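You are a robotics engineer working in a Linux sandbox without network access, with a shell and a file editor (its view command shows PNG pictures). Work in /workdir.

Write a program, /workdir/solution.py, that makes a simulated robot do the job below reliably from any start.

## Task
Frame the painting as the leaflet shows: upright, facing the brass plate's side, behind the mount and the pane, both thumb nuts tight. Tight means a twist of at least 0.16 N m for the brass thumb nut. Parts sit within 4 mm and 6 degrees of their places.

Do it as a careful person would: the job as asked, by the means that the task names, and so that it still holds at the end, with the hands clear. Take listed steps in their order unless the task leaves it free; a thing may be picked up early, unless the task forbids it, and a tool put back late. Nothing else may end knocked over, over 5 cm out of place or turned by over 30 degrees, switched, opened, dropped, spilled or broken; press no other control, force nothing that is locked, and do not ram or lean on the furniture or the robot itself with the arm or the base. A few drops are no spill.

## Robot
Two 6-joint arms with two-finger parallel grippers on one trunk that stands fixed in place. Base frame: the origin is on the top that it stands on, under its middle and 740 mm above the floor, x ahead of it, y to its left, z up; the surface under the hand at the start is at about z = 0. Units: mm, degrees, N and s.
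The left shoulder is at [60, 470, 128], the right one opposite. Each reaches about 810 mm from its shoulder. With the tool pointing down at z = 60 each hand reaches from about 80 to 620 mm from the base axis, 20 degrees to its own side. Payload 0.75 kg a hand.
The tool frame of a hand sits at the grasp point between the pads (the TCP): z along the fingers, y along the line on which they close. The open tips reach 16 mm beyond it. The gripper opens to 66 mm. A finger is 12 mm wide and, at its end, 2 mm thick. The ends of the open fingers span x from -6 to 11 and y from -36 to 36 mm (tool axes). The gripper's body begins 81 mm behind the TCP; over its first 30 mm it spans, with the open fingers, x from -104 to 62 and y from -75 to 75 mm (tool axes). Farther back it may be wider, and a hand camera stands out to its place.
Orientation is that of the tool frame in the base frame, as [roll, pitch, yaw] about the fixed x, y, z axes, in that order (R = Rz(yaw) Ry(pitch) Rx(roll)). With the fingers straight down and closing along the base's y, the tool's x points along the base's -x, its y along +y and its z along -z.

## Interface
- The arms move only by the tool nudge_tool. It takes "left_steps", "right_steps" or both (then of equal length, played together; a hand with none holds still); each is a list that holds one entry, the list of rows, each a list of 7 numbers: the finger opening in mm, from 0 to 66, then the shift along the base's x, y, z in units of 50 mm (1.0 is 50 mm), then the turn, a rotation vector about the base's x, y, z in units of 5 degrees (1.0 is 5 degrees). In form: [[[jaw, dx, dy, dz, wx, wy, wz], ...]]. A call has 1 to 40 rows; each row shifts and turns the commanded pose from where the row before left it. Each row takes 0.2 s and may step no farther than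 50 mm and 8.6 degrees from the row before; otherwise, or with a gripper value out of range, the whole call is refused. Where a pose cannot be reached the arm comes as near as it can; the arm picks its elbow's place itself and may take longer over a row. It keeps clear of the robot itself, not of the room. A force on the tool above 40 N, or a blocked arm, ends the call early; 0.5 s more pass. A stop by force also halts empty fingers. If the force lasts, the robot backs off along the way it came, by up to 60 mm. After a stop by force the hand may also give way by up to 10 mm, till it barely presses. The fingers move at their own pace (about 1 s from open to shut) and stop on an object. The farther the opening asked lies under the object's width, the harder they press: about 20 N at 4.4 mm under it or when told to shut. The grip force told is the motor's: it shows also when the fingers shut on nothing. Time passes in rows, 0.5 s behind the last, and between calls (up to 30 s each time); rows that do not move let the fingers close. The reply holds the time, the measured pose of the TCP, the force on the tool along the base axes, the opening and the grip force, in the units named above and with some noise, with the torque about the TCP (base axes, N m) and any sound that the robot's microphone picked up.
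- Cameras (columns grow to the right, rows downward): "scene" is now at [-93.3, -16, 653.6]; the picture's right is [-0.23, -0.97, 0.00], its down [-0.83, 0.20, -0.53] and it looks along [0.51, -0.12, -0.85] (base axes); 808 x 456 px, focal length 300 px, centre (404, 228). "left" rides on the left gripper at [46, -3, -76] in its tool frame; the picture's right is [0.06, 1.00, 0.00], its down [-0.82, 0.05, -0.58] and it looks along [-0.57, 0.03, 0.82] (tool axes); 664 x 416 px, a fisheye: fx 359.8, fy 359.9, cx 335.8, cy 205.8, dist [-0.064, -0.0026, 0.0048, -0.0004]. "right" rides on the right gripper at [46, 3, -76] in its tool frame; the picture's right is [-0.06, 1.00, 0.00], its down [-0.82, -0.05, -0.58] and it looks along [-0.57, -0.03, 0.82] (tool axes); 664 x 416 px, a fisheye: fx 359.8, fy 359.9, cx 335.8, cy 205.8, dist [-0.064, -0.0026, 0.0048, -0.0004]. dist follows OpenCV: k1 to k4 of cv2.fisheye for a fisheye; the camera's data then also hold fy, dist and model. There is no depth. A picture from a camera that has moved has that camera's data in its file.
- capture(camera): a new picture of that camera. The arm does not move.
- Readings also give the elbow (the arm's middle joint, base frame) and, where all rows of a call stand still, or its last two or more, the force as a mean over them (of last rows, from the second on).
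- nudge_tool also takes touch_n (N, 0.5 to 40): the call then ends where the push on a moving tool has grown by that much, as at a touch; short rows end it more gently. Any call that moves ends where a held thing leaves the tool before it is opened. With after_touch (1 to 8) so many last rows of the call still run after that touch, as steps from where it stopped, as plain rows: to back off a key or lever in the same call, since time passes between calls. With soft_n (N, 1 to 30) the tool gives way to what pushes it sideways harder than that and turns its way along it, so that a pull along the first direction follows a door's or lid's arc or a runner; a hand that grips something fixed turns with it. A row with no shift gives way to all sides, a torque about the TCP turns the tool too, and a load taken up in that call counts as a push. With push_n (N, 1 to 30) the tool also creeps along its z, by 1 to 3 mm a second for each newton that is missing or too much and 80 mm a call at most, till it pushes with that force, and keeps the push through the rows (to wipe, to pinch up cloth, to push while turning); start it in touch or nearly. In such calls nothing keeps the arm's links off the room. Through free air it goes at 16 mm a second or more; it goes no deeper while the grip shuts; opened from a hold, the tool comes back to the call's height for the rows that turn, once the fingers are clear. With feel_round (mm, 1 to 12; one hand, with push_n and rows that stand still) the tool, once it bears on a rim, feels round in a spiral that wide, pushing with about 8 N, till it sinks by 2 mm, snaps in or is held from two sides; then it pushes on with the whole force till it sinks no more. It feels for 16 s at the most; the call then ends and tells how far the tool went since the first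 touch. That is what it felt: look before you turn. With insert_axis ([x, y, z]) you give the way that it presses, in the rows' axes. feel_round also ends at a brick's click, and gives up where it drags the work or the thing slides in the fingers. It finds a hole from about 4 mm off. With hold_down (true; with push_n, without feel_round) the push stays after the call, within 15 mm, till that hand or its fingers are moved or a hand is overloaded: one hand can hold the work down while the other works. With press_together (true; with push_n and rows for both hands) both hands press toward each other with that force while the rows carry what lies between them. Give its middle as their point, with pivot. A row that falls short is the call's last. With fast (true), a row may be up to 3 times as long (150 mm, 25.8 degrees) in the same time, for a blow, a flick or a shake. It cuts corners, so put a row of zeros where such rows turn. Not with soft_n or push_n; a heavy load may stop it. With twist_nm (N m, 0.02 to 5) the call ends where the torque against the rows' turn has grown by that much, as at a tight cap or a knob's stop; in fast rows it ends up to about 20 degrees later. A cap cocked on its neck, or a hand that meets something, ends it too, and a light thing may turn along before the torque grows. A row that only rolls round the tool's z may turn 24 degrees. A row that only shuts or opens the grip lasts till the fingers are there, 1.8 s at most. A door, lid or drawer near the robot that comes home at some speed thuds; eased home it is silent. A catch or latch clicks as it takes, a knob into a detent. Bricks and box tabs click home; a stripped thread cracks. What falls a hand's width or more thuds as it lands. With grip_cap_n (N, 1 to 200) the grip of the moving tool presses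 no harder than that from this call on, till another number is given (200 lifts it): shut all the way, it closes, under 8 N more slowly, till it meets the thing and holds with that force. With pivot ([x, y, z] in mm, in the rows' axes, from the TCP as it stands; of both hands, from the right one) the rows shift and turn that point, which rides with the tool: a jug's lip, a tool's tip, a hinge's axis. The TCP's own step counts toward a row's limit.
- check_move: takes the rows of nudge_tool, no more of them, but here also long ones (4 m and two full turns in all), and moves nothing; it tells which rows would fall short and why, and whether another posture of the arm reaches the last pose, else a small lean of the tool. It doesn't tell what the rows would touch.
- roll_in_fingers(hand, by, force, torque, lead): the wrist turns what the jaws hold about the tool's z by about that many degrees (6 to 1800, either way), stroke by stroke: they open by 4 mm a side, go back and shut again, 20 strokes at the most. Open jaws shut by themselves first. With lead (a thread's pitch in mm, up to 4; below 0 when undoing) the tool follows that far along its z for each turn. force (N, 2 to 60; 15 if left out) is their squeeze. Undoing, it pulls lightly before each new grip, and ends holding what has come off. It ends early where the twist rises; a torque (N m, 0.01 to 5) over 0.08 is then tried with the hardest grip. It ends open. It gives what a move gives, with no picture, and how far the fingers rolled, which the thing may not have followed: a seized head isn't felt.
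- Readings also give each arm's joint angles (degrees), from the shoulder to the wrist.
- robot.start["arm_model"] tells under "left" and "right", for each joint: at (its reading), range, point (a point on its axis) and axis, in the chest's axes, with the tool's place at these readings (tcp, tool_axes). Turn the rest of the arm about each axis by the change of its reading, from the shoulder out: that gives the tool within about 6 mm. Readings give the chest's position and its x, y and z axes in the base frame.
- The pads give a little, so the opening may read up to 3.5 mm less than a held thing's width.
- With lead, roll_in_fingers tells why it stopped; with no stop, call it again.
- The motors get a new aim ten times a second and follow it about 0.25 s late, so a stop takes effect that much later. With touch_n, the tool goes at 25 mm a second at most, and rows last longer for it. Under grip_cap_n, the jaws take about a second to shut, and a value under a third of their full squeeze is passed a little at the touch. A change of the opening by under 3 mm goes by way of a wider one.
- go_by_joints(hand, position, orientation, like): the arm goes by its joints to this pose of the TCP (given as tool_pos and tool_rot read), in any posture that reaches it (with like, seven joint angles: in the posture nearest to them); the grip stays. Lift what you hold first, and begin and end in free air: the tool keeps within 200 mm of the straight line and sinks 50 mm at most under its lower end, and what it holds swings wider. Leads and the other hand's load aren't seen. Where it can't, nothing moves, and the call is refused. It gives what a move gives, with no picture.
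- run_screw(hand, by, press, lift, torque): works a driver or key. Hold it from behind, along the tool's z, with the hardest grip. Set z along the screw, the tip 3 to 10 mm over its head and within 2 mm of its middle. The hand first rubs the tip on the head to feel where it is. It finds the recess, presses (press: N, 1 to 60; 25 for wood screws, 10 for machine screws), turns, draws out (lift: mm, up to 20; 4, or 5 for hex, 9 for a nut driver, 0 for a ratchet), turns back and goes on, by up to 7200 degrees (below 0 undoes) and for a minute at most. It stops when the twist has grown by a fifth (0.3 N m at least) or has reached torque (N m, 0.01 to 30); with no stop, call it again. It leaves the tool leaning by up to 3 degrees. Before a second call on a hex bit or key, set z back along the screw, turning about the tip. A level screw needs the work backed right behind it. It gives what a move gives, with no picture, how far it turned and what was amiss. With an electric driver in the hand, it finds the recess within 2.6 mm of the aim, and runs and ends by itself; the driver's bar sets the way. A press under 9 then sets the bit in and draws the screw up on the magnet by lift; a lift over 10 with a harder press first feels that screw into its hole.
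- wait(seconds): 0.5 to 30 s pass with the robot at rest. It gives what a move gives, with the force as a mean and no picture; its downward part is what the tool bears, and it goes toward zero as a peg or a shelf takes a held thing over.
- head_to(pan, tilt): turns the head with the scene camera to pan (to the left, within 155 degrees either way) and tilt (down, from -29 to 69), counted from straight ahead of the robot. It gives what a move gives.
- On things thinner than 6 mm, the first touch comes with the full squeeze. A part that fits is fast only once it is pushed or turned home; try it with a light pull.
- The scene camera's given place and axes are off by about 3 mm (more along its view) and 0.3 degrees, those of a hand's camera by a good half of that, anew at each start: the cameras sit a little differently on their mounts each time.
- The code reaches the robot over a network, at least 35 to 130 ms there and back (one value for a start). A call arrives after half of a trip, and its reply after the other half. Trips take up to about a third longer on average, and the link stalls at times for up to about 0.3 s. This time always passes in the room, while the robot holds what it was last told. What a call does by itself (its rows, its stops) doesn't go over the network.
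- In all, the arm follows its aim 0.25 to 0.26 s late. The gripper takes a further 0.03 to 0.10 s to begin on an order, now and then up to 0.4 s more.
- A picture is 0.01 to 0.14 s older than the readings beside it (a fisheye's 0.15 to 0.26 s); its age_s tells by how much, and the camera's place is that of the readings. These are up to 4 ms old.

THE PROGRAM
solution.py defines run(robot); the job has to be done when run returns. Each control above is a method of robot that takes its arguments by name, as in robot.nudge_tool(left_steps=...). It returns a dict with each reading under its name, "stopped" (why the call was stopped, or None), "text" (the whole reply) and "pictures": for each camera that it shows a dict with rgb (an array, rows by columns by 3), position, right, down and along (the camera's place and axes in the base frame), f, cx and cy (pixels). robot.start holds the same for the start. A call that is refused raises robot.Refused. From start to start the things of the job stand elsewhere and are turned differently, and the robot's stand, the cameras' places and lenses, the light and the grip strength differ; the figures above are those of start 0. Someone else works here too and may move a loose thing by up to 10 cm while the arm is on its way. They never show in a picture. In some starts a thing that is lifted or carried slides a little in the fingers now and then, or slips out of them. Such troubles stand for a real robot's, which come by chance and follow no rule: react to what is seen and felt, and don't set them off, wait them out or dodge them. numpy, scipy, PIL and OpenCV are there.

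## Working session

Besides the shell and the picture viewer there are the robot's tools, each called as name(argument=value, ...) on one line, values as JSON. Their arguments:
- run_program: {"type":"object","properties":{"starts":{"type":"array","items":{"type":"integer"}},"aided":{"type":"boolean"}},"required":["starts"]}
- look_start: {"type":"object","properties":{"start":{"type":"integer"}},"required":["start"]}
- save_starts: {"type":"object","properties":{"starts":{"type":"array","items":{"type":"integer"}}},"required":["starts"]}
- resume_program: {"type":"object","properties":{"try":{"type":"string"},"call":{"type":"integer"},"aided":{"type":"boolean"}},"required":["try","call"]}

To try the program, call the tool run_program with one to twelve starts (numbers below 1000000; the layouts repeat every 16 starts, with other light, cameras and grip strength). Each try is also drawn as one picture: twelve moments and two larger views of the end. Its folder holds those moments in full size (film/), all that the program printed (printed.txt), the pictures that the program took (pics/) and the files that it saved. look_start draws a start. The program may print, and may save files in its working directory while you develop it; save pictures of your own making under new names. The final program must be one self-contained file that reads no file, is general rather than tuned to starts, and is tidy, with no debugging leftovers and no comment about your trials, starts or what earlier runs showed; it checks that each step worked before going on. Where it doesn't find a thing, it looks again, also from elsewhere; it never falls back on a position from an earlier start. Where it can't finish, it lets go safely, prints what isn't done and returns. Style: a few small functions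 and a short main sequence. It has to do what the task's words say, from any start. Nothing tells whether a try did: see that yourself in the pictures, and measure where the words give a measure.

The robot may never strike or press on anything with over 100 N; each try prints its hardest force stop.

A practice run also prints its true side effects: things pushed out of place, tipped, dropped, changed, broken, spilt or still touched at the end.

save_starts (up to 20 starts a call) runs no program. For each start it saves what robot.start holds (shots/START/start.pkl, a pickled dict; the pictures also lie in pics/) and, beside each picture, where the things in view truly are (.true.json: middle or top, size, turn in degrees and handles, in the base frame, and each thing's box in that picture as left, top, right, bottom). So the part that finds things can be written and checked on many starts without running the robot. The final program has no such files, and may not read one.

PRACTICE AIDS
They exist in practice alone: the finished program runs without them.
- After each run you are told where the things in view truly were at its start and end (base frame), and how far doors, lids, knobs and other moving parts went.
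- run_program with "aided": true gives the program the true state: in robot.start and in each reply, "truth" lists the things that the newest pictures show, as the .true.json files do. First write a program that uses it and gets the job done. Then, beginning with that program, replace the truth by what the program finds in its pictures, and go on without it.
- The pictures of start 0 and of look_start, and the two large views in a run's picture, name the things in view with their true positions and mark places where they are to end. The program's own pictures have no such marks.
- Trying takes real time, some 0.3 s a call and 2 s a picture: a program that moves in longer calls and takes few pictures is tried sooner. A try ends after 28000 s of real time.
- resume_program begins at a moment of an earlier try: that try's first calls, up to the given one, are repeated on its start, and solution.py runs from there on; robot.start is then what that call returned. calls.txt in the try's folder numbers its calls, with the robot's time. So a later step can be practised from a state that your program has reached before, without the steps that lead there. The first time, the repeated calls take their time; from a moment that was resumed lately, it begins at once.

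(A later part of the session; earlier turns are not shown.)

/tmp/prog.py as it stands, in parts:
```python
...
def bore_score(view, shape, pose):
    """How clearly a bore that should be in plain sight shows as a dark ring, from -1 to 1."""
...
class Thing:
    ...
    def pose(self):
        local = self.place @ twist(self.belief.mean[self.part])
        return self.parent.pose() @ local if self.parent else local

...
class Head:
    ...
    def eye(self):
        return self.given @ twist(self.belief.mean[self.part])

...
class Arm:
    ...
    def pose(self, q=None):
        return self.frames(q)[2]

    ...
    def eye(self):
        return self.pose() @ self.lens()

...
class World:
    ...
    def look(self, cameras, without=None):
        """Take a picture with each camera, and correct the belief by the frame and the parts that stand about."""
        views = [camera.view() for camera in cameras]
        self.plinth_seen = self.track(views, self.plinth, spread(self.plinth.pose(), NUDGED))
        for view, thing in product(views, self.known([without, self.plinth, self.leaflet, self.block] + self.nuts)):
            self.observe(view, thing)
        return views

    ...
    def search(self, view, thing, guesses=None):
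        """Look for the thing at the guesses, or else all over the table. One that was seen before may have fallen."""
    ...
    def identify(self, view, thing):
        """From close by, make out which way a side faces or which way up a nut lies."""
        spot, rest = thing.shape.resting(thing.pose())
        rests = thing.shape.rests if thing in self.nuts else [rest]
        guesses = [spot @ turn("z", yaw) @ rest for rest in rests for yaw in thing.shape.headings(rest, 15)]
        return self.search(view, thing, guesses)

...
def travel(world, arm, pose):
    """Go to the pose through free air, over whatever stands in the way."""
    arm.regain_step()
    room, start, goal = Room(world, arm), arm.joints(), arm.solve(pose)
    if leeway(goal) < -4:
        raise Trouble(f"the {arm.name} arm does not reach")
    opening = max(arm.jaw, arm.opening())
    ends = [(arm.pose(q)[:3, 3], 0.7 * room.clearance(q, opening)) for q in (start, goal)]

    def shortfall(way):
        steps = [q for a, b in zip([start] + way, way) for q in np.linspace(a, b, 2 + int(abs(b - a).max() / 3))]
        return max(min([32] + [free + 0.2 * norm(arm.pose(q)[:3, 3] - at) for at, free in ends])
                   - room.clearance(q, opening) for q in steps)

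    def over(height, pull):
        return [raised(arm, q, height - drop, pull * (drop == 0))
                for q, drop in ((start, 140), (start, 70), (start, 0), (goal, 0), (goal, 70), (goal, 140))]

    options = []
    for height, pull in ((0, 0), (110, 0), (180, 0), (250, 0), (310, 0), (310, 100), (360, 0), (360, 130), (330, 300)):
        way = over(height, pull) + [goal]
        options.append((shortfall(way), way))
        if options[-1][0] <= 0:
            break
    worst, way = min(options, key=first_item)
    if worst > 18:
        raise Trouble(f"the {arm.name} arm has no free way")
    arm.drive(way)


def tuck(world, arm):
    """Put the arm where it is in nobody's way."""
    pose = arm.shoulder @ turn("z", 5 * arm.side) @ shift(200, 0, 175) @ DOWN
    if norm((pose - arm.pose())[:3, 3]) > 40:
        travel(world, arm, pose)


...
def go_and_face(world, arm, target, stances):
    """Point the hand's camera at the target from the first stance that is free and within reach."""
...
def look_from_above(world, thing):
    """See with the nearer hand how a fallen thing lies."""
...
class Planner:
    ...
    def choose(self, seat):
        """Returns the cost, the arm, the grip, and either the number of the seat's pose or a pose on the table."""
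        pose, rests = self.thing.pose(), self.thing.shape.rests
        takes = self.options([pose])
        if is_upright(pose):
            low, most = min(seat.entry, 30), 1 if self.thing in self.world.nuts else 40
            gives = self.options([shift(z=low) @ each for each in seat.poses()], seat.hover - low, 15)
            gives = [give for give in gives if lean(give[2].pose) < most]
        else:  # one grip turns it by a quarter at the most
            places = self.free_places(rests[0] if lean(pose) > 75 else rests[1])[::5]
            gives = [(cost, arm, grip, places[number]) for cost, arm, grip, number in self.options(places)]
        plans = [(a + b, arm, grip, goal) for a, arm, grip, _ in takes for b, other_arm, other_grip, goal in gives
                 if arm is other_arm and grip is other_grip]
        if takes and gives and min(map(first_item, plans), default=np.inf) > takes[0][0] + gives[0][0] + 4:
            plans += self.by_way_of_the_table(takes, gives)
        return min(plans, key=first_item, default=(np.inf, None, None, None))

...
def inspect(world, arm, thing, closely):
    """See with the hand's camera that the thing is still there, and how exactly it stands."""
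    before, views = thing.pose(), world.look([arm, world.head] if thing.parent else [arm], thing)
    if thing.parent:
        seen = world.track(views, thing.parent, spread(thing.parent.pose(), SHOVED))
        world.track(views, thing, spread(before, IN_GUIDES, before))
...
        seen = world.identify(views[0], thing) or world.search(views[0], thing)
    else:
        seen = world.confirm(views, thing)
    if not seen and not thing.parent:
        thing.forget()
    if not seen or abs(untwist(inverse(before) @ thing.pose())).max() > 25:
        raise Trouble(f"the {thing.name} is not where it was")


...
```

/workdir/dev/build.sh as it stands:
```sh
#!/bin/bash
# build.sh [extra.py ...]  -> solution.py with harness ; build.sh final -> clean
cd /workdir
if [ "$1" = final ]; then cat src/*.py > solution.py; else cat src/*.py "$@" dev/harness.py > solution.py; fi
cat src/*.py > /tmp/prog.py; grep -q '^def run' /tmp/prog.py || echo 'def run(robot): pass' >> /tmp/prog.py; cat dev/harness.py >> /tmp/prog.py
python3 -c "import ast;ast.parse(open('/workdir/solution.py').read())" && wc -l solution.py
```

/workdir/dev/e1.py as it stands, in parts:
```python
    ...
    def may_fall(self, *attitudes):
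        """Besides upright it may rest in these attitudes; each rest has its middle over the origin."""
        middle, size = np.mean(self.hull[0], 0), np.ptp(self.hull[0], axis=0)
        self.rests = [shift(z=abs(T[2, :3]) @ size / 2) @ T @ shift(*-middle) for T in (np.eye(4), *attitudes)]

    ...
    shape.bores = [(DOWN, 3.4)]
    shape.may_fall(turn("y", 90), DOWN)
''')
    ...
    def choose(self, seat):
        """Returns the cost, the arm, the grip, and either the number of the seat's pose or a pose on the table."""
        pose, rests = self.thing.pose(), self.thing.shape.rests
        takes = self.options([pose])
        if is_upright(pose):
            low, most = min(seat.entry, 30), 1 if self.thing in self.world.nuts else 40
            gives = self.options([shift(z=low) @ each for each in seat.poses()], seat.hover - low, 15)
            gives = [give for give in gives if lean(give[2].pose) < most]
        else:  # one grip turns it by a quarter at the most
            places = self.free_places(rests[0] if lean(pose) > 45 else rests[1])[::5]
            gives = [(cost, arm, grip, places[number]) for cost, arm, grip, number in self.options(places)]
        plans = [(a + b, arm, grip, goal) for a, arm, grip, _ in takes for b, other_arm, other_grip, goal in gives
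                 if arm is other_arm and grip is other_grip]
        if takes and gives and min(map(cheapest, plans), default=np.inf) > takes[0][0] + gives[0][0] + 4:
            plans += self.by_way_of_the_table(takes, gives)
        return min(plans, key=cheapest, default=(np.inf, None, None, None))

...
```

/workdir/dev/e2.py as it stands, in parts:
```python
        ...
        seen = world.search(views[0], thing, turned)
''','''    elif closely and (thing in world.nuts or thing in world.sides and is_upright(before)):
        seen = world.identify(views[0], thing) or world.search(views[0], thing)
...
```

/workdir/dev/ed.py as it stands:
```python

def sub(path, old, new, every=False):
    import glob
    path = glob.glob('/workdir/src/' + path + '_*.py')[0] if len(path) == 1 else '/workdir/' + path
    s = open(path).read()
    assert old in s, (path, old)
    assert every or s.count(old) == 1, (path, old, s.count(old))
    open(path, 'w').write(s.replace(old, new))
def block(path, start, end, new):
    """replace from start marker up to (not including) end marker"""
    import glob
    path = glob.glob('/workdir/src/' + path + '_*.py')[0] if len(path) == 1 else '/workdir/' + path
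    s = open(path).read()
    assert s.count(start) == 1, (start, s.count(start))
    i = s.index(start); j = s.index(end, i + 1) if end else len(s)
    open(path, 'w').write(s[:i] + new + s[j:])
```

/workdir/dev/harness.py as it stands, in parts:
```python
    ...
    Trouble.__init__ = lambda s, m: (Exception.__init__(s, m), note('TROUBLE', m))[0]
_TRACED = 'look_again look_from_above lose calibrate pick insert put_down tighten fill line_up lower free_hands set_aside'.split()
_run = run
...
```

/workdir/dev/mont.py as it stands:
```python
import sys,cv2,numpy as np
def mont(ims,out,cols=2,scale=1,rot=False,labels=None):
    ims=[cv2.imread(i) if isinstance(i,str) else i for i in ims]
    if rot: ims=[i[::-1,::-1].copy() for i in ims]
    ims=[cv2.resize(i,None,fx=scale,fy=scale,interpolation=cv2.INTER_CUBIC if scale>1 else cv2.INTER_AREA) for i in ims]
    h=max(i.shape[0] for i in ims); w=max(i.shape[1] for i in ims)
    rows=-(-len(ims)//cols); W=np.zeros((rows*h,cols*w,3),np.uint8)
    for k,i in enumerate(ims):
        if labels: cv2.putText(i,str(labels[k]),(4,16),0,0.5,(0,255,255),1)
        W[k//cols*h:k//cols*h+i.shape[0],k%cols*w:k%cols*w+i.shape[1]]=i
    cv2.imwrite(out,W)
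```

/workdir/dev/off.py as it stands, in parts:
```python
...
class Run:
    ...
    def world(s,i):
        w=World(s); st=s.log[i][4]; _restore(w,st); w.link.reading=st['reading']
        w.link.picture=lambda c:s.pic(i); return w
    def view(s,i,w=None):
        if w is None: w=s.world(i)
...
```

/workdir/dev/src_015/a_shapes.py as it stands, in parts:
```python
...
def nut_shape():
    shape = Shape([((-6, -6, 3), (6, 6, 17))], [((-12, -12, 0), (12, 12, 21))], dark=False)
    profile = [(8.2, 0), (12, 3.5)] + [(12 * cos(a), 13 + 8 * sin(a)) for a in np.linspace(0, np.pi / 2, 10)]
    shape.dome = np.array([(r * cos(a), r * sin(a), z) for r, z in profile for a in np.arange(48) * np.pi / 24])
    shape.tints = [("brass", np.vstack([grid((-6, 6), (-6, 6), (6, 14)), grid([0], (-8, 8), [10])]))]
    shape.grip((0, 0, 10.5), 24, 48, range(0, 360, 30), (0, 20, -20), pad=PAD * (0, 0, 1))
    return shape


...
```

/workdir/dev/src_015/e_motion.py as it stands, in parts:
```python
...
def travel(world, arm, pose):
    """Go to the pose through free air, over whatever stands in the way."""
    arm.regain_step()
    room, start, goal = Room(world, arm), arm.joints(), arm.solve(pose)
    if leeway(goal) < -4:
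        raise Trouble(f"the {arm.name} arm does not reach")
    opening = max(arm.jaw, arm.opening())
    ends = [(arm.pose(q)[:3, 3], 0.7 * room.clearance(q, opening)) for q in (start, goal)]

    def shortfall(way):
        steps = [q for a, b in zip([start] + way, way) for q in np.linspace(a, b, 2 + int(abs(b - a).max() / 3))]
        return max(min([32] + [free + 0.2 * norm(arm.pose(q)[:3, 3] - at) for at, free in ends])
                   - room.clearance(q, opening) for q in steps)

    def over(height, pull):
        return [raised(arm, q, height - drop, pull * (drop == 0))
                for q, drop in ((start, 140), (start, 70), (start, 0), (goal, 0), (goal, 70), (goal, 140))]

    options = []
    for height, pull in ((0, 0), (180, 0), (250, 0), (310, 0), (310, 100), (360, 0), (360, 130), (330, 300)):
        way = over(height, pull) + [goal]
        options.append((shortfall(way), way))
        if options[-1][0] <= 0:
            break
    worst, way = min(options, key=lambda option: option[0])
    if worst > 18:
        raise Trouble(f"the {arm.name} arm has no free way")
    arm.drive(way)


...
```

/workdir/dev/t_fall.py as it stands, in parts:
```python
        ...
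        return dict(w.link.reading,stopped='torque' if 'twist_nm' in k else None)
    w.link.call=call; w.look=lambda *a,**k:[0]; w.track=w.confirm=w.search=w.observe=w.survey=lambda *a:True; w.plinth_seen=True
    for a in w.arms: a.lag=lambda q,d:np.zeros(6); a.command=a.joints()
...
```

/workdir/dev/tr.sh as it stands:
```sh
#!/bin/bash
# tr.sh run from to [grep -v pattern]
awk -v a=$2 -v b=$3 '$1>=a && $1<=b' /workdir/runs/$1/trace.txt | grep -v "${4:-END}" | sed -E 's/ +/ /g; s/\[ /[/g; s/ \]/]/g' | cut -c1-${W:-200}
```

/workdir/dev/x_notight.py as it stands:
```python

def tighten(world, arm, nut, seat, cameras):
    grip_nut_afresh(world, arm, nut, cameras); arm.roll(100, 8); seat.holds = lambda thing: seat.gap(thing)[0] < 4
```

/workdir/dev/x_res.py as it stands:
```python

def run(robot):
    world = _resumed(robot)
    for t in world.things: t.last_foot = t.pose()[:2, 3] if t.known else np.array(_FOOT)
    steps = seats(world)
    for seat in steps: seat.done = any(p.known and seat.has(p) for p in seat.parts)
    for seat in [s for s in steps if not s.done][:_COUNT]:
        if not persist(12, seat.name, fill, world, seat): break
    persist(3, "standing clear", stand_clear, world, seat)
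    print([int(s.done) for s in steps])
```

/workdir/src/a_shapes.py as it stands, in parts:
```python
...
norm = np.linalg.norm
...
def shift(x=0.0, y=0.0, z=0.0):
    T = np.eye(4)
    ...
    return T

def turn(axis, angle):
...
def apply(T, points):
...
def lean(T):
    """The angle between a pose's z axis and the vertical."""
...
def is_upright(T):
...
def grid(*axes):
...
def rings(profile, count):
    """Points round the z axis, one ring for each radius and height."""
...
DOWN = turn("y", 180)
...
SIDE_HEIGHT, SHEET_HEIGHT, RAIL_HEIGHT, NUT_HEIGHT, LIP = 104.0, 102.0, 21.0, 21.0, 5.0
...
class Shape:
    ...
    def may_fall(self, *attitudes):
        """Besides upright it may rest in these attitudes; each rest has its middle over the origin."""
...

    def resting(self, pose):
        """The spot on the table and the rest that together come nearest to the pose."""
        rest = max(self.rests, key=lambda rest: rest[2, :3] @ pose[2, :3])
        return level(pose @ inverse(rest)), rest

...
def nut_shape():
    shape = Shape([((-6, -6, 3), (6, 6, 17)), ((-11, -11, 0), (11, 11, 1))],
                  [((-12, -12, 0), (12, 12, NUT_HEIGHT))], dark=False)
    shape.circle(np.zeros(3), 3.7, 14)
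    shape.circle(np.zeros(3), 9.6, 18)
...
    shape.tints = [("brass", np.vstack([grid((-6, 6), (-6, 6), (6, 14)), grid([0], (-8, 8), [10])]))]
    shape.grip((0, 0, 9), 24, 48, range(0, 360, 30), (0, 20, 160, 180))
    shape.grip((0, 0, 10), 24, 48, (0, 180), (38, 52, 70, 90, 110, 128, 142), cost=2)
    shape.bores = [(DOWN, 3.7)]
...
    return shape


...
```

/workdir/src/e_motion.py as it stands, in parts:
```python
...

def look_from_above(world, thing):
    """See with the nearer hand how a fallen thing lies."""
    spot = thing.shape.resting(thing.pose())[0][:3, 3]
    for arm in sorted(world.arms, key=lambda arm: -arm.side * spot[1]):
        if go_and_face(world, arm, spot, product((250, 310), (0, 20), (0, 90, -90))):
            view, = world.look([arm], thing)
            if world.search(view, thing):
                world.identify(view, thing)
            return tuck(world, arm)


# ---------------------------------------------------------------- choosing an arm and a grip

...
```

```bash
cd /workdir/dev && python3 - <<'E'
from ed import *
block('a','    profile = [(8.2, 0)','    shape.tints = [("brass", np.vstack([grid((-6','''    shape.dome = np.vstack(rings([(9.7, 0), (11.8, 5.3), (11.8, 15.4), (8.8, 19.5), (5, NUT_HEIGHT)], 48))
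''')
sub('a','shape.may_fall(turn("y", 90), DOWN)','shape.may_fall(turn("y", 90), turn("y", 125), DOWN)')
block('a','        middle, size = np.mean(self.hull[0], 0)','\n    def resting','''        middle, points = np.mean(self.hull[0], 0), self.skin if self.dome is None else self.dome
        poses = [T @ shift(*-middle) for T in (np.eye(4), *attitudes)]
        self.rests = [shift(z=-apply(T, points)[:, 2].min()) @ T for T in poses]
''')
sub('e','rests[0] if lean(pose) > 45 else rests[1]','rests[0] if lean(pose) > 75 else rests[1]')
sub('e','((0, 0), (180, 0),','((0, 0), (110, 0), (180, 0),')
sub('f','elif closely and (thing in world.nuts or thing in world.sides and is_upright(before)):','elif closely and thing.shape.bores and is_upright(before):')
E
./build.sh; cat > t_nutid.py <<'E'
from off import *
for name,lo in (('017_start30',365),('014_start19',340)):
  R=Run(name); out=[]
  for i in [c for c in R.caps if c>lo and R.log[c][2]['camera']!='scene'][:60]:
    w,v=R.view(i); t=w.things[9]; T=[x for x in R.log[i][3]['truth'] if 'nut' in x['name'] and x['tilt']>20]
    if not t.known or t.parent or not T: continue
    t.last_foot=t.pose()[:2,3]; e=v.camera.eye()[:3,3]-t.pose()[:3,3]
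    f=w.identify(v,t); P=t.pose(); tl=degrees(acos(np.clip(P[2,2],-1,1)))
    out.append('%d(d%.0f,a%.0f):%s'%(i,norm(e),degrees(acos(e[2]/norm(e))),'none' if not f else '%.0f/%.0f q%.2f b%.1f%s'%(tl,degrees(atan2(P[1,2],P[0,2])) if 20<tl<160 else 0,f.quality,bore_score(v,t.shape,P),' BAD' if abs(tl-T[0]['tilt'])>10 else '')))
  print(*out,sep='; ')
E
python3 t_nutid.py & sed -i 's/+"(%.2f)"%max(S))/)/' t_ident.py; python3 t_ident.py '01[234]_*' | grep "BAD\|none"; wait
```

```text
1915 solution.py
369(d235,a27):180/0 q0.69 b1.0; 372(d140,a18):180/0 q0.57 b1.0; 374(d119,a21):180/0 q0.55 b1.0; 394(d233,a27):180/0 q0.61 b1.0; 397(d144,a72):0/0 q0.66 b0.0 BAD; 403(d156,a17):180/0 q0.58 b1.0; 409(d232,a27):180/0 q0.63 b1.0; 413(d138,a23):180/0 q0.73 b1.0; 415(d117,a21):180/0 q0.69 b1.0; 432(d154,a17):125/97 q0.69 b1.0; 438(d237,a24):125/100 q0.69 b0.0; 441(d140,a35):125/97 q0.68 b0.0; 448(d154,a17):125/96 q0.73 b1.0; 454(d240,a26):90/108 q0.68 b0.0 BAD; 458(d148,a23):90/90 q0.70 b0.0 BAD; 463(d237,a24):125/100 q0.68 b0.0; 467(d148,a1):125/97 q0.57 b1.0; 473(d243,a28):90/129 q0.67 b0.0 BAD; 476(d144,a13):125/94 q0.51 b1.0; 481(d236,a24):125/98 q0.56 b0.0; 484(d151,a21):125/94 q0.55 b1.0; 486(d131,a24):125/94 q0.55 b1.0; 504(d245,a28):90/-136 q0.75 b0.0 BAD; 507(d155,a69):90/-109 q0.59 b0.0 BAD
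352(d154,a3):180/0 q0.78 b1.0; 381(d155,a3):180/0 q0.75 b1.0; 410(d154,a3):180/0 q0.78 b1.0; 439(d154,a3):180/0 q0.78 b1.0; 468(d154,a3):180/0 q0.78 b1.0; 497(d153,a3):180/0 q0.77 b1.0; 526(d154,a3):180/0 q0.77 b1.0
```

```bash
cd /workdir/dev && python3 - <<'E'
from ed import *
block('e','def look_from_above(','# ---------------------------------------------------------------- choosing','''def look_at_fallen(world, thing):
    """See how a fallen thing lies: a side from above, a nut from one side after another till its bore shows."""
    spot = thing.shape.resting(thing.pose())[0][:3, 3]
    rounds = [product((250, 310), (0, 20), (0, 90, -90))]
    if thing in world.nuts:
        rounds[:0] = [product((200, 260), (25, 12), [0], swing + np.array([0, 25, -25])) for swing in (0, 120, -120)]
    arm = world.arms[int(spot[1] < 0)]
    for stances in rounds:
        if go_and_face(world, arm, spot, stances):
            view, = world.look([arm], thing)
            seen = thing in world.nuts and world.identify(view, thing) or world.search(view, thing)
            if seen and bore_score(view, thing.shape, thing.pose()) > 0:
                break
    tuck(world, arm)


''')
sub('f','look_from_above','look_at_fallen')
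sub('dev/harness.py','look_from_above','look_at_fallen')
sub('dev/t_fall.py','w.plinth_seen=True','w.plinth_seen=True; prog.bore_score=lambda *a:out.append("v") or 0')
E
./build.sh dev/x_state.py dev/x_res.py dev/x_notight.py; (python3 t_fall.py 3 8 & python3 t_fall.py 4 8; wait) 2>&1 | sed 's/\[[^]]*|//' | cut -c1-200
```

```text
1941 solution.py
11 side  8.6 90.0 0.0] v r35 >55(410,-296,1) r28 OK 3s
12 side  90.0 0.0 -71.5] v r35 >55(250,-176,1) r0 OK 3s
0 thumb nut  180.0 55.0 -7.5] v v v v r15 >20(245,-211,0) v v v v r38 >52(410,-220,1) r0 OK 5s
11 side  -90.0 0.0 -109.4] v r35 >55(414,-340,1) r0 OK 3s
7 thumb nut  180.0 55.0 108.7] v v v v r15 >20(339,-265,0) v v v v r38 >52(330,-140,1) r0 >0(130,-20,1) l0 OK 10s
10 side  35.2 90.0 0.0] v r54 >36(127,-98,1) r0 >0(170,-64,1) l20 OK 6s
10 thumb nut  -107.4 90.0 0.0] v v v v r0 >0(450,-290,0) v v v r52 >38(210,-180,1) r0 >0(130,-20,1) l0 OK 12s
15 side  -169.7 90.0 0.0] v r54 >36(214,-180,1) r28 OK 3s
9 thumb nut  -134.7 90.0 0.0] v v v r38 >52(250,-180,1) r0 OK 3s
11 side  123.2 90.0 0.0] v r25 >65(410,-296,1) r28 OK 3s
14 thumb nut  180.0 0.0 174.3] v v r20 >20(130,-220,-1) v v v v r38 >52(295,-189,0) v v v r0 >0(139,-95,0) v v r52 >38(290,-220,1) r0 OK 15s
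11 side  64.0 -90.0 0.0] v r15 >75(407,-338,1) r28 OK 3s
4 thumb nut  180.0 0.0 59.6] v v v r0 >0(410,-220,-1) v v v r52 >38(219,-185,0) v v v v r38 >52(330,-140,1) r0 >0(130,-20,1) l0 OK 13s
8 side  -90.0 0.0 -179.9] v r25 >65(250,-184,1) r10 OK 3s
3 thumb nut  180.0 55.0 93.1] v v v r35 >35(334,-267,-1) v v r15 >20(299,-185,0) v v v r20 >20(325,-211,0) v v r52 >38(210,-180,1) r0 >0(130,-20,1) l0 OK 21s
14 thumb nut  180.0 0.0 29.5] v v v r0 >0(210,-180,-1) v v v v r38 >52(295,-189,0) v v v r0 >0(139,-95,0) v v r52 >38(290,-220,1) r0 OK 18s
```

resume_program(try="014_start30", call=293, aided=true)

```text
start 30: the program ran to its end; ended at 1264 s after 229 calls; force stops 0; side effects: none; picture: runs/018_start30/film.png
truly, at the start (base frame, mm): grooved frame side middle [173.0, -84.0, 52.0], turned -5.0 degrees; grooved frame side middle [180.0, -235.0, 52.0], turned 56.0 degrees; wheat field painting middle [164.0, 305.0, 65.0], turned -98.0 degrees; cream window mount middle [273.0, 289.0, 65.0], turned -98.0 degrees; clear pane middle [219.0, 297.0, 65.0], turned -98.0 degrees; frame top rail middle [299.0, -253.0, 11.0], turned 71.0 degrees; brass thumb nut middle [147.0, -367.0, 11.0], turned -129.0 degrees; brass thumb nut middle [357.0, -404.0, 11.0], turned -93.0 degrees; slate plinth middle [280.0, 0.0, 83.0], turned -90.0 degrees; slotted block middle [219.0, 297.0, 15.0], turned -98.0 degrees; leaflet middle [498.0, -391.0, 133.0], turned -91.0 degrees
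truly, at the end (base frame, mm): grooved frame side middle [280.0, 83.0, 88.0], turned 88.0 degrees; grooved frame side middle [280.0, -83.0, 88.0], turned -90.0 degrees; wheat field painting middle [289.0, 0.0, 87.0], turned -90.0 degrees; cream window mount middle [280.0, 2.0, 87.0], turned -90.0 degrees; clear pane middle [270.0, 1.0, 87.0], turned -90.0 degrees; frame top rail middle [280.0, 0.0, 146.0], turned 90.0 degrees; brass thumb nut middle [280.0, -86.0, 172.0], turned -107.0 degrees; brass thumb nut middle [288.0, -178.0, 12.0], turned -150.0 degrees; leaflet middle [498.0, -391.0, 133.0], turned -91.0 degrees; slotted block middle [219.0, 297.0, 15.0], turned -98.0 degrees
left thumb nut: the thumb nut is not where it was
left thumb nut: the thumb nut is not where it was
left thumb nut: the thumb nut is not where it was
left thumb nut: the thumb nut is not where it was
left thumb nut: the thumb nut is not where it was
left thumb nut: the thumb nut is not where it was
left thumb nut: the thumb nut is not where it was
left thumb nut: the thumb nut is not where it was
left thumb nut: the thumb nut is not where it was
left thumb nut: the thumb nut is not where it was
left thumb nut: the thumb nut is not where it was
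[1, 1, 1, 1, 1, 1, 1, 0]
calls 522 cpu 151 troubles 11
```

```bash
cd /workdir && cat > dev/tn.sh <<'E'
#!/bin/bash
# compact trace: tn.sh RUN from to
W=220 /workdir/dev/tr.sh $1 $2 $3 "fits\|leaflet\|block\|plinth\|> search\|> choose\|free_hands\|capture\|head_to\|confirm\|fill\|go_by\|< pick\|< look\|< put\|forget\|< lose\|line_up\|holds" | sed 's/thumb nut/N/g; s/lag \[[^]]*\]//; s/Tz [-0-9.]*//; s/ Q .*//' | awk '!/move/ || /stop|thud/' | cut -c1-170
E
chmod +x dev/tn.sh; dev/tn.sh 018_start30 350 440
```

```text
351 = True N10[277.1 -87.9 174.7 | 0.2 -0.4 60.1] mid [277. -87.9 185.2] TRUE [281.0, -87.0, 185.0] -10 0 inhand [3.5 -0.0 18.8 | -179.6 0.3 -150.0]
354 = True N10[276.4 -87.3 161.8 | 0.0 1.0 60.2] mid [276.5 -87.2 172.3] TRUE [280.0, -86.0, 172.0] -9 0 inhand [3.6 -0.0 19.0 | -179.6 0.3 -150.0]
354 > tighten right N10[276.6 -87.0 161.8 | 0.1 0.0 60.0] right N (left right)
360 = True N10[276.7 -86.5 162.2 | 0.0 0.0 60.1] mid [276.8 -86.5 172.7] TRUE [280.0, -86.0, 172.0] -9 0
366 < tighten None N10[276.7 -86.5 162.2 | 0.0 0.0 60.1]
370 = True N10[276.3 -86.8 161.4 | 0.0 0.0 60.1] mid [276.3 -86.8 171.9] TRUE [280.0, -86.0, 172.0] -107 0
370 < insert None N10[276.3 -86.8 161.4 | 0.0 0.0 60.1]
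374 = True N9[335.4 -427.0 11.8 | 156.9 90.0 21.9] mid [328. -434.4 11.8] TRUE [332.0, -434.0, 11.0] 5 180
374 > look_at_fallen N9[335.4 -427.0 11.8 | 156.9 90.0 21.9]
376 < search q0.64 N9[329.2 -435.5 20.9 | -180.0 0.0 45.8]
377 < choose (6.74 right grip[-8.3 0.0 5.1 | 0.0 38.0 0.0] [295.2 -189.1 11.8 | -120.0 90.0 0.0])
377 > pick right N9[329.2 -435.5 20.9 | -180.0 0.0 45.8] grip[-8.3 0.0 5.1 | 0.0 38.0 0.0] 35
379 = True N9[328.9 -435.5 20.9 | -180.0 0.0 46.8] mid [328.9 -435.5 10.4] TRUE [332.0, -434.0, 11.0] 5 180
381 = True N9[328.8 -435.5 20.9 | -180.0 0.0 46.8] mid [328.8 -435.5 10.4] TRUE [332.0, -434.0, 11.0] 5 180
388 = True N9[328.1 -436.0 53.1 | -179.8 -1.5 46.5] mid [328.3 -435.8 42.7] TRUE [332.0, -434.0, 43.0] 5 180 inhand [9.2 -0.2 1.9 | -0.1 -36.6 -0.0]
388 > put_down N9[328.1 -436.0 53.1 | -179.8 -1.5 46.5] [295.2 -189.1 11.8 | -120.0 90.0 0.0]
392 = True N9[295.7 -190.8 47.0 | 53.3 89.8 173.6] mid [290.4 -181.8 47.] TRUE [293.0, -178.0, 47.0] -152 89 inhand [10.5 -0.1 -1.1 | -0.3 -37.0 0.0]
399 = True N9[292.0 -189.0 11.8 | 170.5 90.0 -68.4] mid [286.6 -180.1 11.8] TRUE [288.0, -178.0, 12.0] -150 90
399 > look_at_fallen N9[292.0 -189.0 11.8 | 170.5 90.0 -68.4]
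401 < search q0.61 N9[291.6 -188.4 11.7 | -179.0 90.0 -58.9]
403 < search q0.58 N9[287.1 -180.1 0.0 | -0.0 -0.0 120.9]
405 < search q0.53 N9[286.3 -181.2 0.0 | 0.0 0.0 118.1]
406 < choose (7.08 right grip[-3.5 0.0 18.0 | 180.0 0.0 -0.0] [130.0 20.0 0.0 | 0.0 0.0 150.0])
406 > pick right N9[286.3 -181.2 0.0 | 0.0 0.0 118.1] grip[-3.5 0.0 18.0 | 180.0 0.0 -0.0] 35
408 < search q0.72 N9[291.4 -188.4 11.8 | 170.0 90.0 -71.0]
408 TROUBLE the N is not where it was
411 = True N9[291.3 -188.6 11.7 | 173.8 90.0 -67.2] mid [286.2 -179.4 11.7] TRUE [288.0, -178.0, 12.0] -150 90
411 > look_at_fallen N9[291.3 -188.6 11.7 | 173.8 90.0 -67.2]
413 < search q0.69 N9[292.2 -187.8 11.7 | 171.6 90.0 -66.2]
415 < search q0.69 N9[278.3 -185.6 11.8 | -169.5 90.0 -137.7]
417 < search q0.55 N9[286.2 -181.0 0.0 | -0.0 -0.0 31.3]
418 < choose (7.09 right grip[-0.0 -3.5 18.0 | 180.0 0.0 90.0] [130.0 20.0 0.0 | 0.0 0.0 60.0])
418 > pick right N9[286.2 -181.0 0.0 | -0.0 -0.0 31.3] grip[-0.0 -3.5 18.0 | 180.0 0.0 90.0] 35
420 < search q0.64 N9[291.4 -188.6 11.7 | 166.5 90.0 -73.6]
420 TROUBLE the N is not where it was
423 = True N9[291.4 -188.7 11.7 | 169.3 90.0 -70.8] mid [286.2 -179.6 11.7] TRUE [288.0, -178.0, 12.0] -150 90
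423 > look_at_fallen N9[291.4 -188.7 11.7 | 169.3 90.0 -70.8]
425 < search q0.72 N9[291.8 -187.9 11.7 | 178.3 90.0 -60.6]
427 < search q0.66 N9[277.4 -184.4 11.8 | -161.1 90.0 -134.8]
429 < search q0.55 N9[286.4 -180.8 0.0 | -0.0 0.0 29.6]
430 < choose (7.13 right grip[-1.8 -3.0 18.0 | 180.0 0.0 60.0] [130.0 20.0 0.0 | 0.0 0.0 120.0])
430 > pick right N9[286.4 -180.8 0.0 | -0.0 0.0 29.6] grip[-1.8 -3.0 18.0 | 180.0 0.0 60.0] 35
432 < search q0.64 N9[291.0 -188.6 11.7 | 107.1 90.0 -134.2]
432 TROUBLE the N is not where it was
435 = True N9[291.1 -188.7 11.7 | 93.6 90.0 -147.8] mid [286. -179.5 11.7] TRUE [288.0, -178.0, 12.0] -150 90
435 > look_at_fallen N9[291.1 -188.7 11.7 | 93.6 90.0 -147.8]
437 < search q0.72 N9[281.3 -171.3 11.7 | -135.6 90.0 166.3]
439 < search q0.66 N9[282.3 -171.0 11.8 | -140.1 90.0 159.4]
```

```bash
cd /workdir && wc -l src/* && ls dev runs | head -120
```

```text
  411 src/a_shapes.py
  363 src/b_vision.py
  259 src/c_robot.py
  149 src/d_world.py
  233 src/e_motion.py
  414 src/f_job.py
 1829 total
dev:
build.sh
cal1.pkl
cal1.py
cal2.py
cal3.py
col.py
dims.py
e1.py
e2.py
ed.py
explib.py
explib2.py
fing.py
harness.py
jl.py
kin.py
lag.py
lag2.py
lag3.py
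lag4.py
lag5.py
lag6.py
lag7.py
lag8.py
lag9.py
mont.py
nutfit.py
nz.py
off.py
resume.py
scan.py
show.py
src_013
src_015
t.py
t_dry.py
t_fall.py
t_ident.py
t_leaf.py
t_nutfit.py
t_nutid.py
t_nutside.py
t_p2.py
t_pane.py
t_plan.py
t_sag.py
t_survey.py
t_tint.py
t_x.py
tn.sh
tr.sh
vis0.py
x_noise.py
x_notight.py
x_nut.py
x_park.py
x_res.py
x_state.py
x_torque.py

runs:
002_start7
003_start7
004_start3
005_start12
005_start14
005_start2
006_start0
006_start1
006_start10
006_start11
006_start2
006_start3
006_start4
006_start5
006_start6
006_start7
006_start8
006_start9
007_start3
007_start6
008_start3
008_start6
009_start3
010_start0
010_start3
010_start6
010_start8
011_start3
012_start16
012_start17
012_start18
012_start20
012_start24
012_start26
012_start27
012_start29
013_start17
013_start18
013_start26
013_start32
013_start38
013_start45
014_start13
014_start15
014_start19
014_start21
014_start23
014_start25
014_start28
014_start30
014_start31
014_start33
014_start34
014_start36
015_start101
015_start102
016_start30
017_start30
```

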